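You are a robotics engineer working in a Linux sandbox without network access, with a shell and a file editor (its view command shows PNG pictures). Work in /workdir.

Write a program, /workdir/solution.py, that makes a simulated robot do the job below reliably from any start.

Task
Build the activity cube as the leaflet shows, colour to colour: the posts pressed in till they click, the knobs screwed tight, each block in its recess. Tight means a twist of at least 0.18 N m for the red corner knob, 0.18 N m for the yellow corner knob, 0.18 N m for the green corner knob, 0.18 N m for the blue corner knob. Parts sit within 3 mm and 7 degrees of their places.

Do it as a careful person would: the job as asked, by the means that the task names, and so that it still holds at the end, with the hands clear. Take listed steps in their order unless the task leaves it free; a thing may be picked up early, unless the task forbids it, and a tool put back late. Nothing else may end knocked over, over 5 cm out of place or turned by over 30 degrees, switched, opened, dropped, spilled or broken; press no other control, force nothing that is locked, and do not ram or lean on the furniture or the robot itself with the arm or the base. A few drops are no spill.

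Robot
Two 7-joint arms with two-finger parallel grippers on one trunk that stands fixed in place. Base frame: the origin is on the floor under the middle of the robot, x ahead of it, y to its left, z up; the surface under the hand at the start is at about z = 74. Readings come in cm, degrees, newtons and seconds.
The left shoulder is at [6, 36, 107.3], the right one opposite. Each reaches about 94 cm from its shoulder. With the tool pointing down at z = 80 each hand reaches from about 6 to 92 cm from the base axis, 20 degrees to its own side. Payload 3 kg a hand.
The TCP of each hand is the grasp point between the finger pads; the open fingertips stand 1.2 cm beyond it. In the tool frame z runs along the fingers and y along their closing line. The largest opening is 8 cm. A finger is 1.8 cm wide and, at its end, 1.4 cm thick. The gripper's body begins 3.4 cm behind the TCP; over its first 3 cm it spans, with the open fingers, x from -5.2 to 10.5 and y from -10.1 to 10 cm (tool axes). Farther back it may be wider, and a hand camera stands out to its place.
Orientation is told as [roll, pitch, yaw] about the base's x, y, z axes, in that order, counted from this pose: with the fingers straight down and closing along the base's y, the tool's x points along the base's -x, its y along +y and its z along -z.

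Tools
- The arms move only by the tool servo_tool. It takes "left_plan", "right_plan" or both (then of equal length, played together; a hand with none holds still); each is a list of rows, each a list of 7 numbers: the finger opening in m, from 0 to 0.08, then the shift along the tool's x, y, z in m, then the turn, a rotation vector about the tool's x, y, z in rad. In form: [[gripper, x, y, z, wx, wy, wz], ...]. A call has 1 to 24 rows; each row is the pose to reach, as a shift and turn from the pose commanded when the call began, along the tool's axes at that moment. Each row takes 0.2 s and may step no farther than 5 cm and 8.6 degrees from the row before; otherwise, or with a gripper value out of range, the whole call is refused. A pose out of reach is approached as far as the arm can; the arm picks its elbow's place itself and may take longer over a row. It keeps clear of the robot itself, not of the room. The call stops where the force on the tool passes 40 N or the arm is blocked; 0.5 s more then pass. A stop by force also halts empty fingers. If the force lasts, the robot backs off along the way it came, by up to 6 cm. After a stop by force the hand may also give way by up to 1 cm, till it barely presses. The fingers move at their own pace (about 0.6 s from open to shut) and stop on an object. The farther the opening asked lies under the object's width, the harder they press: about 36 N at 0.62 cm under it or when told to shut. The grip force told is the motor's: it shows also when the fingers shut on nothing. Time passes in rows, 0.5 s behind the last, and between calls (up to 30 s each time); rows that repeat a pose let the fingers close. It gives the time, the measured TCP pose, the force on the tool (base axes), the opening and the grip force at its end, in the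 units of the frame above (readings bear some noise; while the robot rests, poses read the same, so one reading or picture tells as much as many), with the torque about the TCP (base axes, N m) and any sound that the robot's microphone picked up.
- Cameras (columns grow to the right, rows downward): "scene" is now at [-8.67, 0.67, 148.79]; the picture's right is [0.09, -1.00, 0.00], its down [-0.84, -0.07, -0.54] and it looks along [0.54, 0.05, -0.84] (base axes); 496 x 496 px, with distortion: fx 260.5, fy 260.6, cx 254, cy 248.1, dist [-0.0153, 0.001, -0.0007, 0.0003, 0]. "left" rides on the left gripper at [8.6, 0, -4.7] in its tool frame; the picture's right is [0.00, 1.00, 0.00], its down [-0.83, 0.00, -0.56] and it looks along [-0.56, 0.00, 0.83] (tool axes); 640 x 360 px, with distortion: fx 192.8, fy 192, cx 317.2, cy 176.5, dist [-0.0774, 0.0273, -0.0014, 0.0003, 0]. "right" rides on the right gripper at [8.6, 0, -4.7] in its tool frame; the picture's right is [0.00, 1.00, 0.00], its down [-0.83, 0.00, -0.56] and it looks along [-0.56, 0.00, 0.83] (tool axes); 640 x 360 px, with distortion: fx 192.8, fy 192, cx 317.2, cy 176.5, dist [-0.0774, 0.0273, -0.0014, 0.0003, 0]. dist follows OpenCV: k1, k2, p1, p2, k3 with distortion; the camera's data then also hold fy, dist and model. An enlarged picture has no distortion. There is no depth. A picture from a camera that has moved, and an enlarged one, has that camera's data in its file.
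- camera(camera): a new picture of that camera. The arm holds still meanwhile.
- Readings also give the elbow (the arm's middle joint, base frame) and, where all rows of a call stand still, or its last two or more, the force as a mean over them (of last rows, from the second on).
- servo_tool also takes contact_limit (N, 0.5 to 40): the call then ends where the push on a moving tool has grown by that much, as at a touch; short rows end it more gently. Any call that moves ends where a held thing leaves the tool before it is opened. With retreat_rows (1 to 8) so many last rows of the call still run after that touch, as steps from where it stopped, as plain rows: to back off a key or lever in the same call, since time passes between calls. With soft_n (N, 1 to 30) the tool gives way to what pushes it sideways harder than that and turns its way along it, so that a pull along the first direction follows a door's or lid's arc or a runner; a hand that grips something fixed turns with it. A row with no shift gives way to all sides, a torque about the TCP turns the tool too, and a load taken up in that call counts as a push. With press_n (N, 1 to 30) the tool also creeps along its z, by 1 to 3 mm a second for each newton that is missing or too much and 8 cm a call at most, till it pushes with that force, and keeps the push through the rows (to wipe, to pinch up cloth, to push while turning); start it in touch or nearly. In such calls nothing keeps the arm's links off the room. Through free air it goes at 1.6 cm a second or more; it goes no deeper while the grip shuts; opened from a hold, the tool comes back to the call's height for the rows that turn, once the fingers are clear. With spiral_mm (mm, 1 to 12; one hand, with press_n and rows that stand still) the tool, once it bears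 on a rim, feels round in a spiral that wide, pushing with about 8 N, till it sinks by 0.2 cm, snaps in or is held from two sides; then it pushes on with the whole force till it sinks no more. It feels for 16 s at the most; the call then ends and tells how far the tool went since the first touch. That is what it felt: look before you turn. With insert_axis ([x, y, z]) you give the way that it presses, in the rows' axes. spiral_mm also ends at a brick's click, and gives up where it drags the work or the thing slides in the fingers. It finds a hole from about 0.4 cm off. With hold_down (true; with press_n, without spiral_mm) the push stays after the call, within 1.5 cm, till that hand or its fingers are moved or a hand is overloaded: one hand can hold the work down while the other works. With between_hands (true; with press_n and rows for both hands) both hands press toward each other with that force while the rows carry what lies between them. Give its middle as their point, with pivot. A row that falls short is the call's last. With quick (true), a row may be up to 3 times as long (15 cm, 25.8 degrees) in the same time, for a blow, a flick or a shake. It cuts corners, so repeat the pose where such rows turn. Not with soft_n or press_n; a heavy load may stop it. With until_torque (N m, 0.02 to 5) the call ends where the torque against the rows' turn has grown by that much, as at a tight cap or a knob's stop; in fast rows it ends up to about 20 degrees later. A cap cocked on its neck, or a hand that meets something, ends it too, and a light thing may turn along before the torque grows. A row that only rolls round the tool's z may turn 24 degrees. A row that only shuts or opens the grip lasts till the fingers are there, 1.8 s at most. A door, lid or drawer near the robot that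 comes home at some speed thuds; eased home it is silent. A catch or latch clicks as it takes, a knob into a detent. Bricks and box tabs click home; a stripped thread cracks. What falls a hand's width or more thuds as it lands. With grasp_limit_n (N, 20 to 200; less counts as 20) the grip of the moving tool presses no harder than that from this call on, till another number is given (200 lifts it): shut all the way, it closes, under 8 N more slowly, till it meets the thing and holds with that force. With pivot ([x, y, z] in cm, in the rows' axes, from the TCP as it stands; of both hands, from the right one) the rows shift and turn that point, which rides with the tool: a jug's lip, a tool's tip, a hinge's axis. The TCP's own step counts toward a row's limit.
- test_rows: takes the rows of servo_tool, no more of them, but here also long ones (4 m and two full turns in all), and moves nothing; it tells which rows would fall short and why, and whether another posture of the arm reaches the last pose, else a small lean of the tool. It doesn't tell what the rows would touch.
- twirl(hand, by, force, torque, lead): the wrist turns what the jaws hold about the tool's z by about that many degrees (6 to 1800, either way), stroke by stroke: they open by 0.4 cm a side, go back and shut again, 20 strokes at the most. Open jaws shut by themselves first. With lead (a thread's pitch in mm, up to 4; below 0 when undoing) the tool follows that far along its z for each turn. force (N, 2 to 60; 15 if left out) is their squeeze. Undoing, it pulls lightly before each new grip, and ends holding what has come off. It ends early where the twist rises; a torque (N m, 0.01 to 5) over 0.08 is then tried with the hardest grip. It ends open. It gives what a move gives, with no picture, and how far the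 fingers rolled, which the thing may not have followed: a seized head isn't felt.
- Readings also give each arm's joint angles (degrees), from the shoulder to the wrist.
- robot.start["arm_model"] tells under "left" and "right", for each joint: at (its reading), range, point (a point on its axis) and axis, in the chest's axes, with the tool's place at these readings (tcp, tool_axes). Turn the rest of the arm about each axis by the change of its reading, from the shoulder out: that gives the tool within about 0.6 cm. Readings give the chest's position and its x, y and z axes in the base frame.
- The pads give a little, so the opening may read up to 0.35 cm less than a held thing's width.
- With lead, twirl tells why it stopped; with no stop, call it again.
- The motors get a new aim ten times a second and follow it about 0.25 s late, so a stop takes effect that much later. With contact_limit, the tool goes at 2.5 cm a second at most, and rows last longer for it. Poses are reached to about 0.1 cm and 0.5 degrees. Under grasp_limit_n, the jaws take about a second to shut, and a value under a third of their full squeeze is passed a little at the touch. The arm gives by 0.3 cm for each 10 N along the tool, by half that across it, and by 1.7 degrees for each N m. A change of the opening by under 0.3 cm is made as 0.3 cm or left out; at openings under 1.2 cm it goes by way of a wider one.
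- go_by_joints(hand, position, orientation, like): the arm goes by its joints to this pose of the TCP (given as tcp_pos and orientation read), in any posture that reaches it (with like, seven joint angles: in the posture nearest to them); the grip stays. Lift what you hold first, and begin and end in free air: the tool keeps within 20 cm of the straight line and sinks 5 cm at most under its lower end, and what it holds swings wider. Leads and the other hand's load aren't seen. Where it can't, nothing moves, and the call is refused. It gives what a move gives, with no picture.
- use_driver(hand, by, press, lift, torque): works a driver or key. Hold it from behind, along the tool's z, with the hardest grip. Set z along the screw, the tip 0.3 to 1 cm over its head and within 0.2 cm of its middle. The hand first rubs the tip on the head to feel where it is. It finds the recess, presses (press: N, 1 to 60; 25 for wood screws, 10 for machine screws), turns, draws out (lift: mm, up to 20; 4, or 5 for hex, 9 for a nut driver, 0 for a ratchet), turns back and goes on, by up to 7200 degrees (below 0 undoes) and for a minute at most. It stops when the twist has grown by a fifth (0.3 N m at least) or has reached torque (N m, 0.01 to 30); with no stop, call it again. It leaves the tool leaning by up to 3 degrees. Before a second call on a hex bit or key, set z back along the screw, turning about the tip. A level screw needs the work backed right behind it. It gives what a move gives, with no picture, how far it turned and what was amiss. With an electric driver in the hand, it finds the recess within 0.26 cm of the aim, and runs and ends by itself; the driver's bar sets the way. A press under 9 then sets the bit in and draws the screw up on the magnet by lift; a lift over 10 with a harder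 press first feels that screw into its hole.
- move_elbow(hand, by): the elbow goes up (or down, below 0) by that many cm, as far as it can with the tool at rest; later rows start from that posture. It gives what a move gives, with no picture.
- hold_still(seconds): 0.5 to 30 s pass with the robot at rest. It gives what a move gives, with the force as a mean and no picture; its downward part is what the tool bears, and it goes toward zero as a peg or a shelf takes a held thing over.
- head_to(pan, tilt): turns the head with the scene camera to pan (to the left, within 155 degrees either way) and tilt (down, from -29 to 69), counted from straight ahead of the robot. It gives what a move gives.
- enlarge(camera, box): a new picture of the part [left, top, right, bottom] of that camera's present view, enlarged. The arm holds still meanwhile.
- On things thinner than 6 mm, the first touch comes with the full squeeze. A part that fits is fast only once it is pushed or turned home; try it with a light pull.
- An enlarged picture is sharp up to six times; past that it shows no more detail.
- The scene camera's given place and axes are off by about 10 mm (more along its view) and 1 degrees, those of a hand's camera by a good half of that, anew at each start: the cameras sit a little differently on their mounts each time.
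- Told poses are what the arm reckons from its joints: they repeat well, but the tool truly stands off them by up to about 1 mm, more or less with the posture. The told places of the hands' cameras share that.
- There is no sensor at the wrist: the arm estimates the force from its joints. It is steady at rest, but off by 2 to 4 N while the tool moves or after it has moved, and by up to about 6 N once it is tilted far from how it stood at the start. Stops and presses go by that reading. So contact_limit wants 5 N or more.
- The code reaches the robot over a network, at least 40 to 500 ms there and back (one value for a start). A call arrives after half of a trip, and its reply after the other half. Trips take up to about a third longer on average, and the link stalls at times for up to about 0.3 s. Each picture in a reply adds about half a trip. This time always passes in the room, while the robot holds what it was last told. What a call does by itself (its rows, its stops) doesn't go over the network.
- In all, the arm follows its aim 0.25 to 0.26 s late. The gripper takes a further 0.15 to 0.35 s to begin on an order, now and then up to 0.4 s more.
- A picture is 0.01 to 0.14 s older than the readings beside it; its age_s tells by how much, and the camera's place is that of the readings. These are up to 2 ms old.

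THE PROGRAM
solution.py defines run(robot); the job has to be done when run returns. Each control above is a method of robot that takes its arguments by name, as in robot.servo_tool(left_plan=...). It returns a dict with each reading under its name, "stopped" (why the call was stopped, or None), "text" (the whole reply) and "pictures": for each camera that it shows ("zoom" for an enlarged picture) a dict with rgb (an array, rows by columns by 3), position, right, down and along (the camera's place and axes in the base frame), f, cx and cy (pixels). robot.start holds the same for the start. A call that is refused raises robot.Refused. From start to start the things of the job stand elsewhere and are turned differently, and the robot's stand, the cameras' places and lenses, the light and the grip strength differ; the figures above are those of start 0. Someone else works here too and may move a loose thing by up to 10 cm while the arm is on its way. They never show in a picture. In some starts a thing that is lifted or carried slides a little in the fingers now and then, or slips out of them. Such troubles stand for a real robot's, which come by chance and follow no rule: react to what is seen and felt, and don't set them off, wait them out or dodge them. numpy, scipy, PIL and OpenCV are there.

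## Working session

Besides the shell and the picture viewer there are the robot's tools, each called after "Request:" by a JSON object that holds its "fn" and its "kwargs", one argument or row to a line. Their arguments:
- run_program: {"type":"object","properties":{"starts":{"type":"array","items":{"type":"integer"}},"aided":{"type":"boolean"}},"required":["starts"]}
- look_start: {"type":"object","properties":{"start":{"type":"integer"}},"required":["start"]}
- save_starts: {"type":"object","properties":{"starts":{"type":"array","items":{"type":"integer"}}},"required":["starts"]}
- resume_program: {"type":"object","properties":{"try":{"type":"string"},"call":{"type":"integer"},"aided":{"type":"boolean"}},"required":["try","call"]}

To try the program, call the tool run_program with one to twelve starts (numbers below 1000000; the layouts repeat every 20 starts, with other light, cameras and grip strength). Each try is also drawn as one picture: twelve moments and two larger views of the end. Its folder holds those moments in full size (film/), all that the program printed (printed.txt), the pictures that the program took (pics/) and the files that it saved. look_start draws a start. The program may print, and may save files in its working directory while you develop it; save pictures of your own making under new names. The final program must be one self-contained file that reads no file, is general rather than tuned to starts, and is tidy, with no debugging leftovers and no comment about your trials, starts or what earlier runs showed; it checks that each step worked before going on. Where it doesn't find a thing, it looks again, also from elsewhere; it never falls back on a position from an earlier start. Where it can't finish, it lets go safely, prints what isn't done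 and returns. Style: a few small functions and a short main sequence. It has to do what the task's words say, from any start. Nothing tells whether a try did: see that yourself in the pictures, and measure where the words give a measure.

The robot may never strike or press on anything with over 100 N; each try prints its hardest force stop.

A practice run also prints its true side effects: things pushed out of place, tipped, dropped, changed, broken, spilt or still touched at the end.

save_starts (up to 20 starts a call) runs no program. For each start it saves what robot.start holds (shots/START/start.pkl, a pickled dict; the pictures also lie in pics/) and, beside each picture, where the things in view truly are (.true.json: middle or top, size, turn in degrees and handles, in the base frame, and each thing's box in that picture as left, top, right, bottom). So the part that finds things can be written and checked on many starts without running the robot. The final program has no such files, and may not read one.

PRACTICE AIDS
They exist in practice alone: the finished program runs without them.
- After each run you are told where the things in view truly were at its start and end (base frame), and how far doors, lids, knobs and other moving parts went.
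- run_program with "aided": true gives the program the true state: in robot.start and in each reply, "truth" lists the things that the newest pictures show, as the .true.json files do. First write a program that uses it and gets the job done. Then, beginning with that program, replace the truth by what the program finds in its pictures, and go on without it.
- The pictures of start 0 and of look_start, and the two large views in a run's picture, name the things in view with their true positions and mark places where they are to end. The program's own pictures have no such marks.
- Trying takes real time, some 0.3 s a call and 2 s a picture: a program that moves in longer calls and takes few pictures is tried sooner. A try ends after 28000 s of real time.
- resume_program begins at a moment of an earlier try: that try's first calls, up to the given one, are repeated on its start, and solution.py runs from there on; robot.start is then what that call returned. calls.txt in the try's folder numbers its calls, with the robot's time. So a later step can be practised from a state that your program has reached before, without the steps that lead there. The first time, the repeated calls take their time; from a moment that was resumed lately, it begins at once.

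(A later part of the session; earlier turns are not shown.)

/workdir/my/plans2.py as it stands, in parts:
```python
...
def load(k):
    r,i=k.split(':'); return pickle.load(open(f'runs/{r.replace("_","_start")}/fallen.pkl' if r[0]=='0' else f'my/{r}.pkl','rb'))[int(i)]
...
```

View /workdir/my/end062.png

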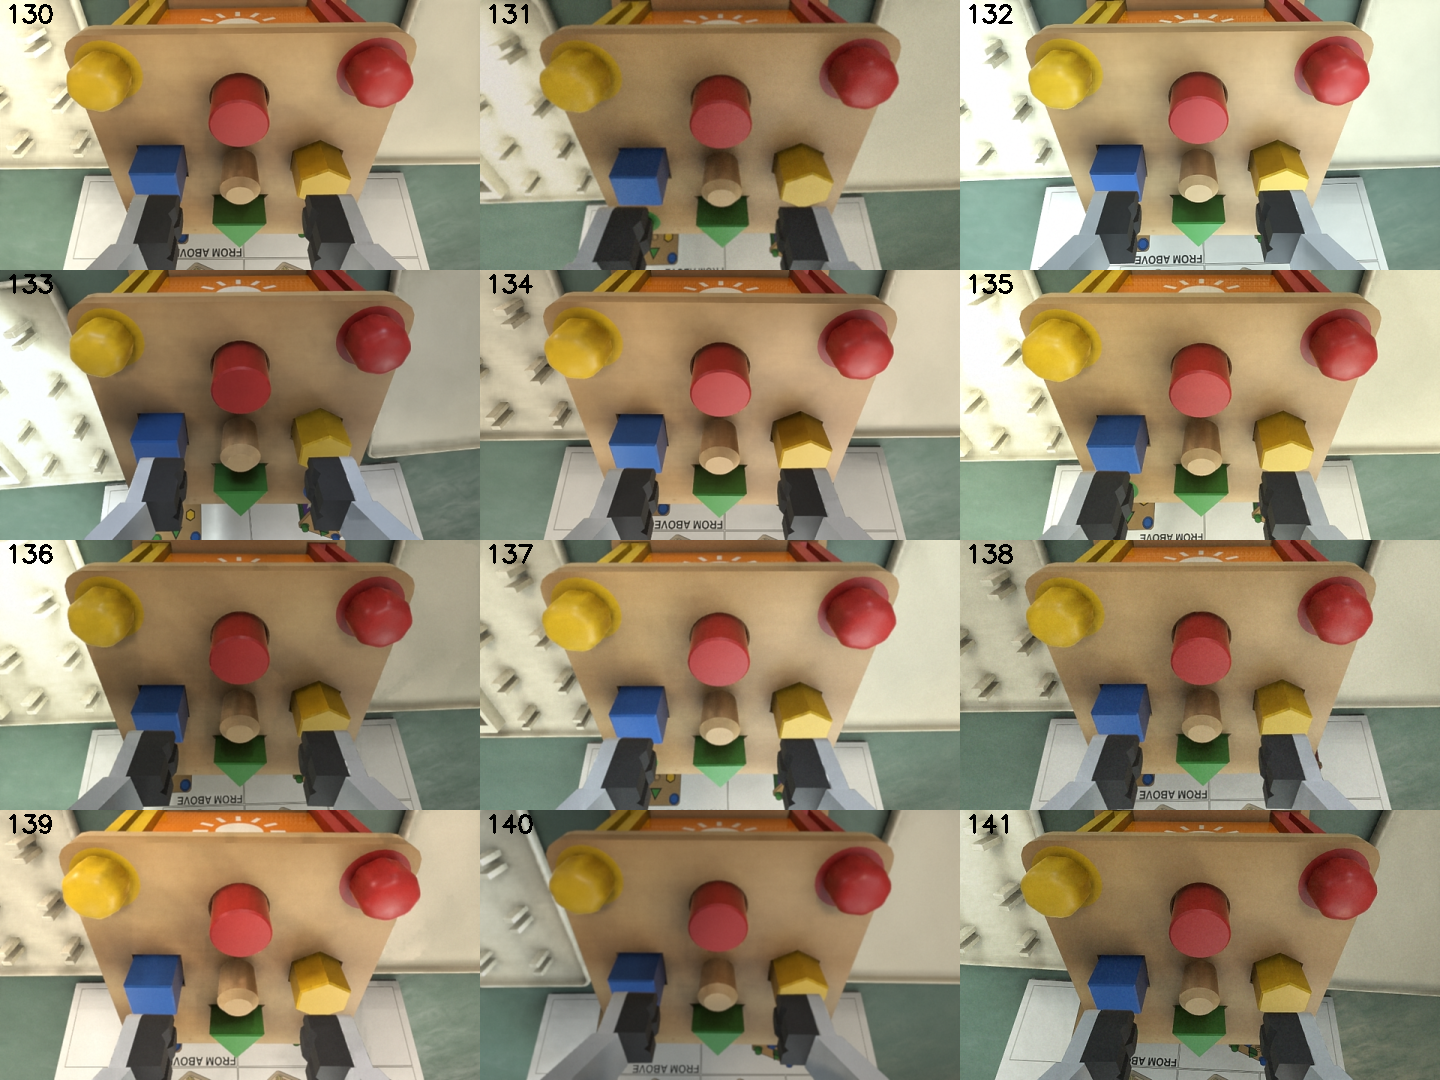

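View /workdir/my/end062b.png

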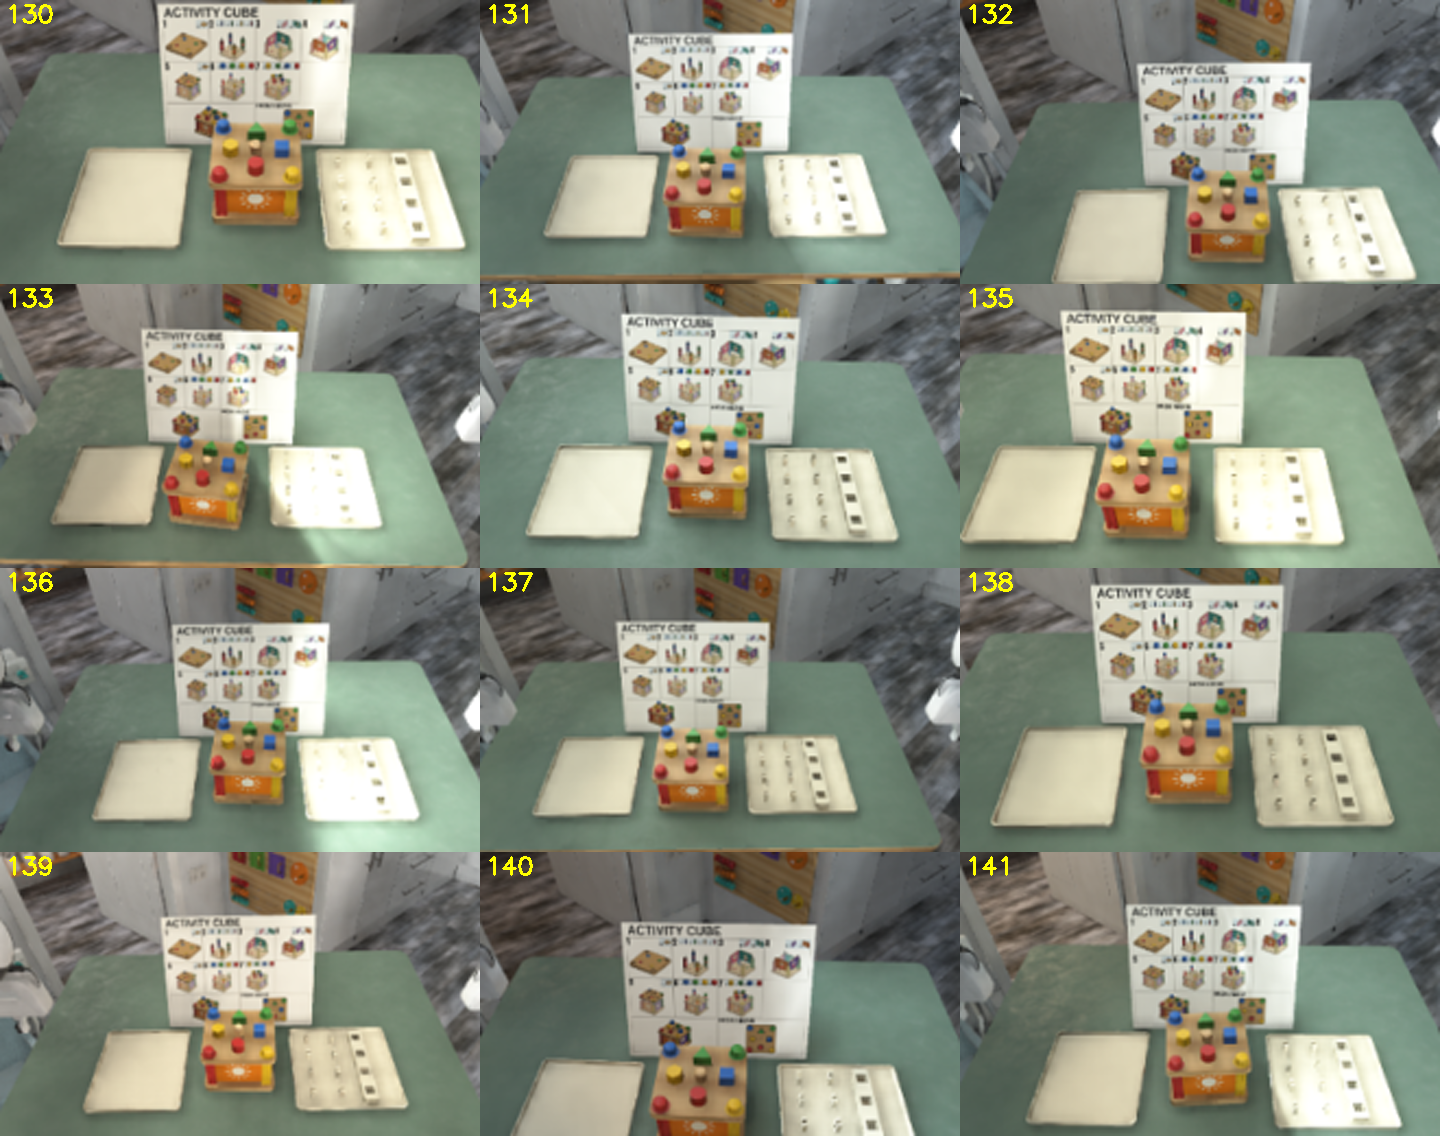

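```bash
cd /workdir && for s in 131 134 140; do echo "== $s"; awk '{print NF}' runs/062_start$s/calls.txt | sort | uniq -c; awk 'NF>4' runs/062_start$s/calls.txt | cut -c1-170 | head -70; done | head -120; cat runs/062_start131/pics/711_zoom.json
```

```text
== 131
    654 4
== 134
    644 4
== 140
    709 4
{"position": [46.7, 5.09, 98.38], "right": [0.0436, 0.9991, 0.0005], "down": [0.8252, -0.0363, 0.5636], "along": [0.563, -0.0241, -0.826], "f": 659.7, "cx": 324.3, "cy": 155.7, "age_s": 0.042}
```

```bash
cd /workdir && cat > my/sheet2.py <<'E'
import cv2,glob,sys,numpy as np,json
s,a,b=sys.argv[1],int(sys.argv[2]),int(sys.argv[3])
fs=[f for f in sorted(glob.glob(f'runs/{s}/pics/*_zoom.png')) if a<=int(f.split('/')[-1][:3])<=b]
fs=[f for f in fs if json.load(open(f[:-4]+'.json'))['position'][2]<130]
W,H,N=(160,90,10) if len(fs)>40 else (320,180,5)
t=[]
for f in fs:
    im=cv2.resize(cv2.imread(f),(W,H),interpolation=cv2.INTER_AREA); cv2.putText(im,f.split('/')[-1][:3],(2,13),0,0.45,(0,0,0),2); t.append(im)
t+=[0*t[0]]*(-len(t)%N)
cv2.imwrite(sys.argv[4],np.vstack([np.hstack(t[i:i+N]) for i in range(0,len(t),N)])); print(len(fs))
E
python my/sheet2.py 062_start131 60 999 my/a.png; python my/sheet2.py 062_start134 60 999 my/b.png; python my/sheet2.py 062_start140 60 999 my/c.png
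```

```text
94
93
105
```

View /workdir/my/a.png

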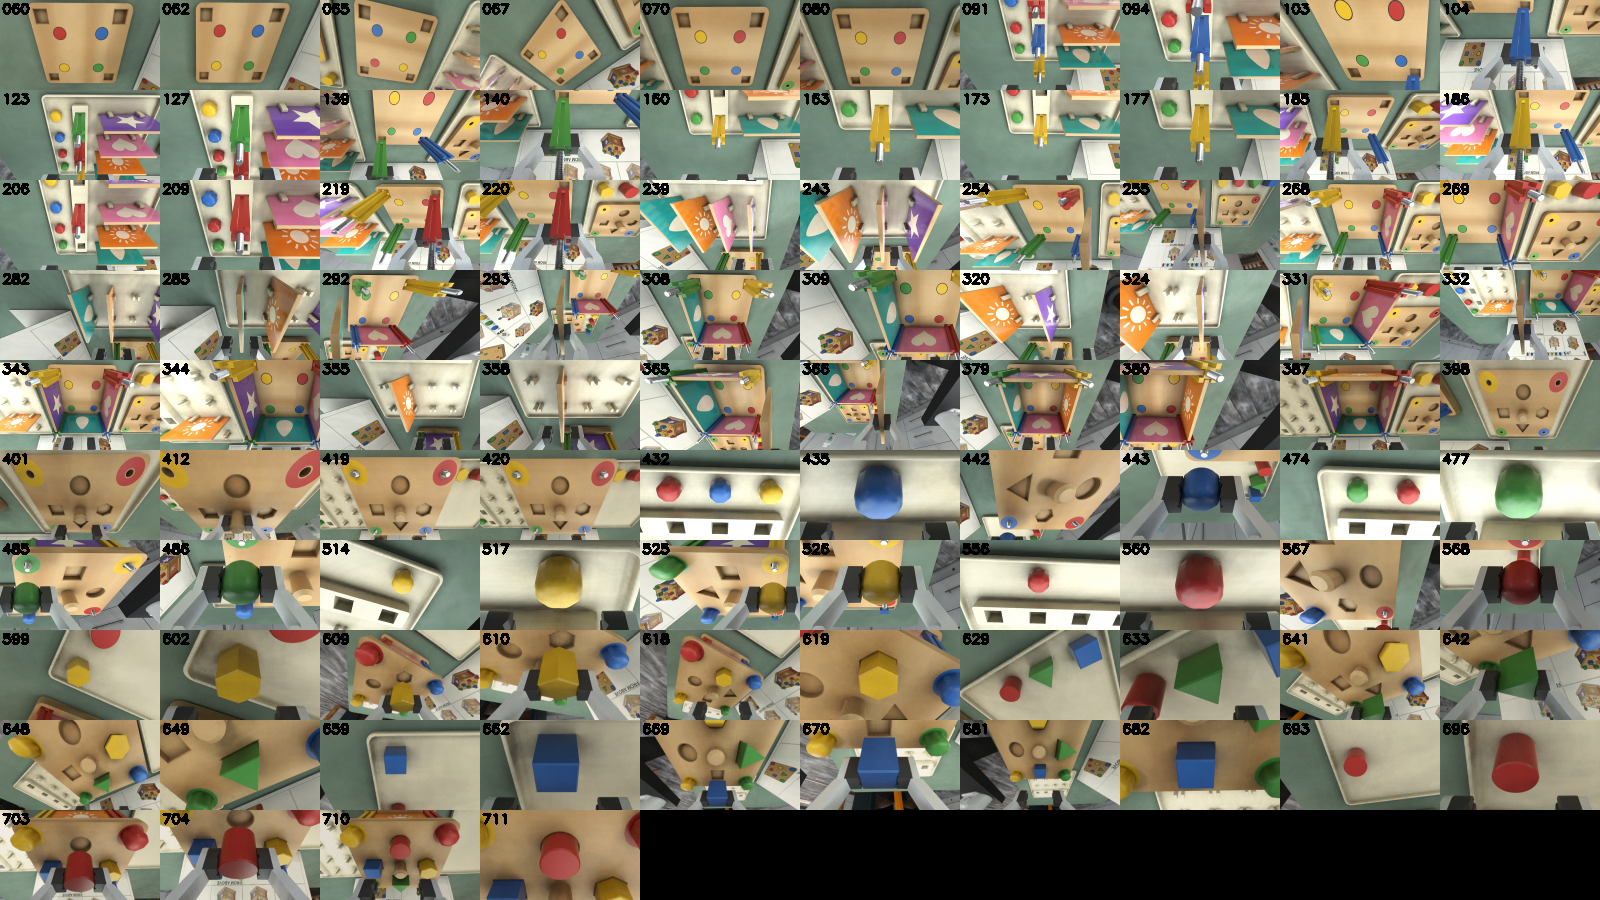

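View /workdir/my/b.png

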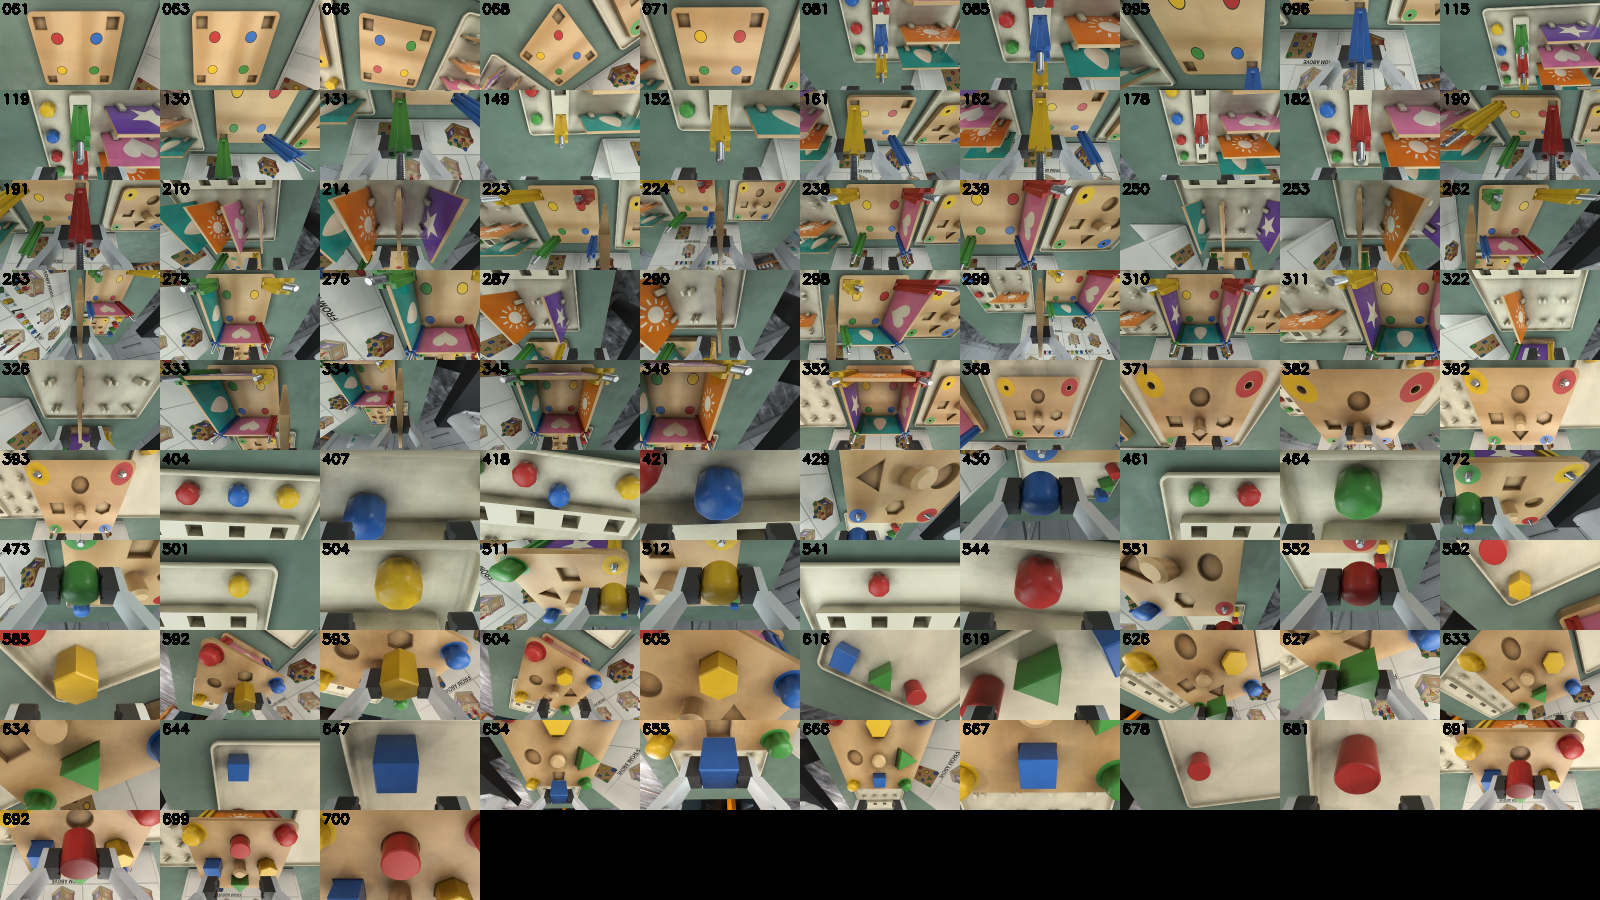

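View /workdir/my/c.png

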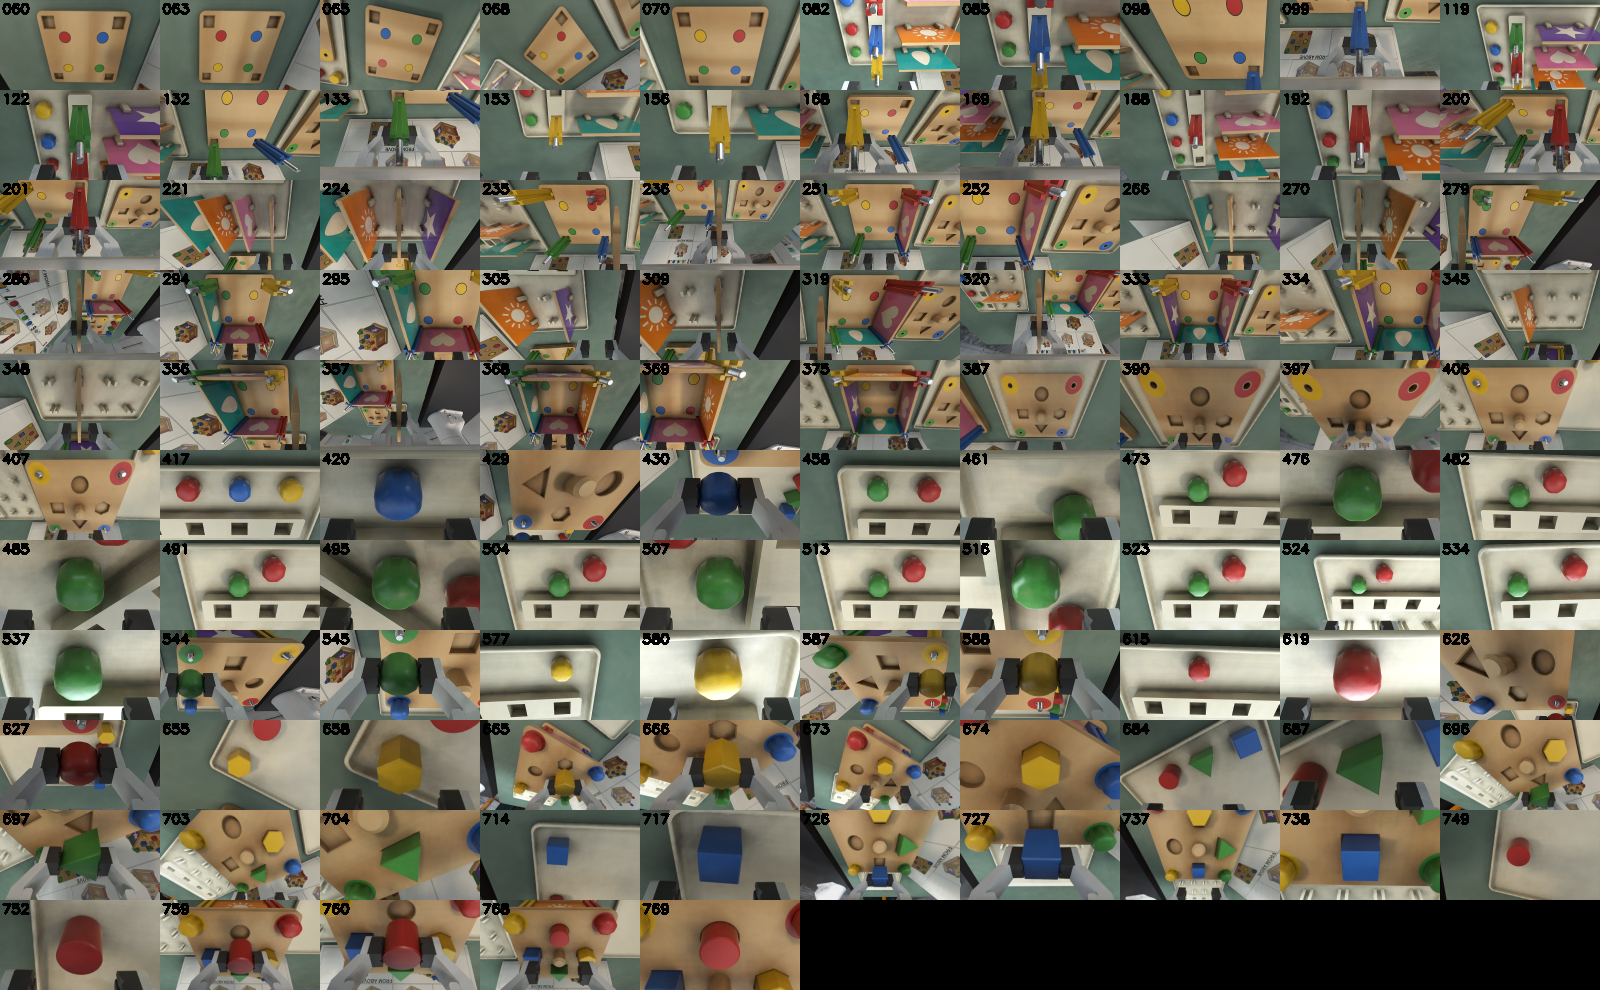

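```bash
cd /workdir && cmp solution.py runs/062_start141/solution.py && echo "identical to the tested file"; grep -nE "^(import|from) |open\(|pickle|truth|imwrite|np\.load|sys\.path" solution.py; awk 'length>120' solution.py | wc -l
```

```text
identical to the tested file
6:from contextlib import suppress
7:from itertools import product
9:import cv2
10:import numpy as np
11:from numpy.linalg import inv, norm
12:from scipy.ndimage import gaussian_filter1d
13:from scipy.optimize import least_squares, linprog
14:from scipy.spatial import ConvexHull
15:from scipy.spatial.transform import Rotation
905:    def in_the_open(self, view, pose):
990:        return bench.in_the_open(view, pose) and all(norm(pose[:2, 3] - place) > 1.5 for place in empty)
0
```

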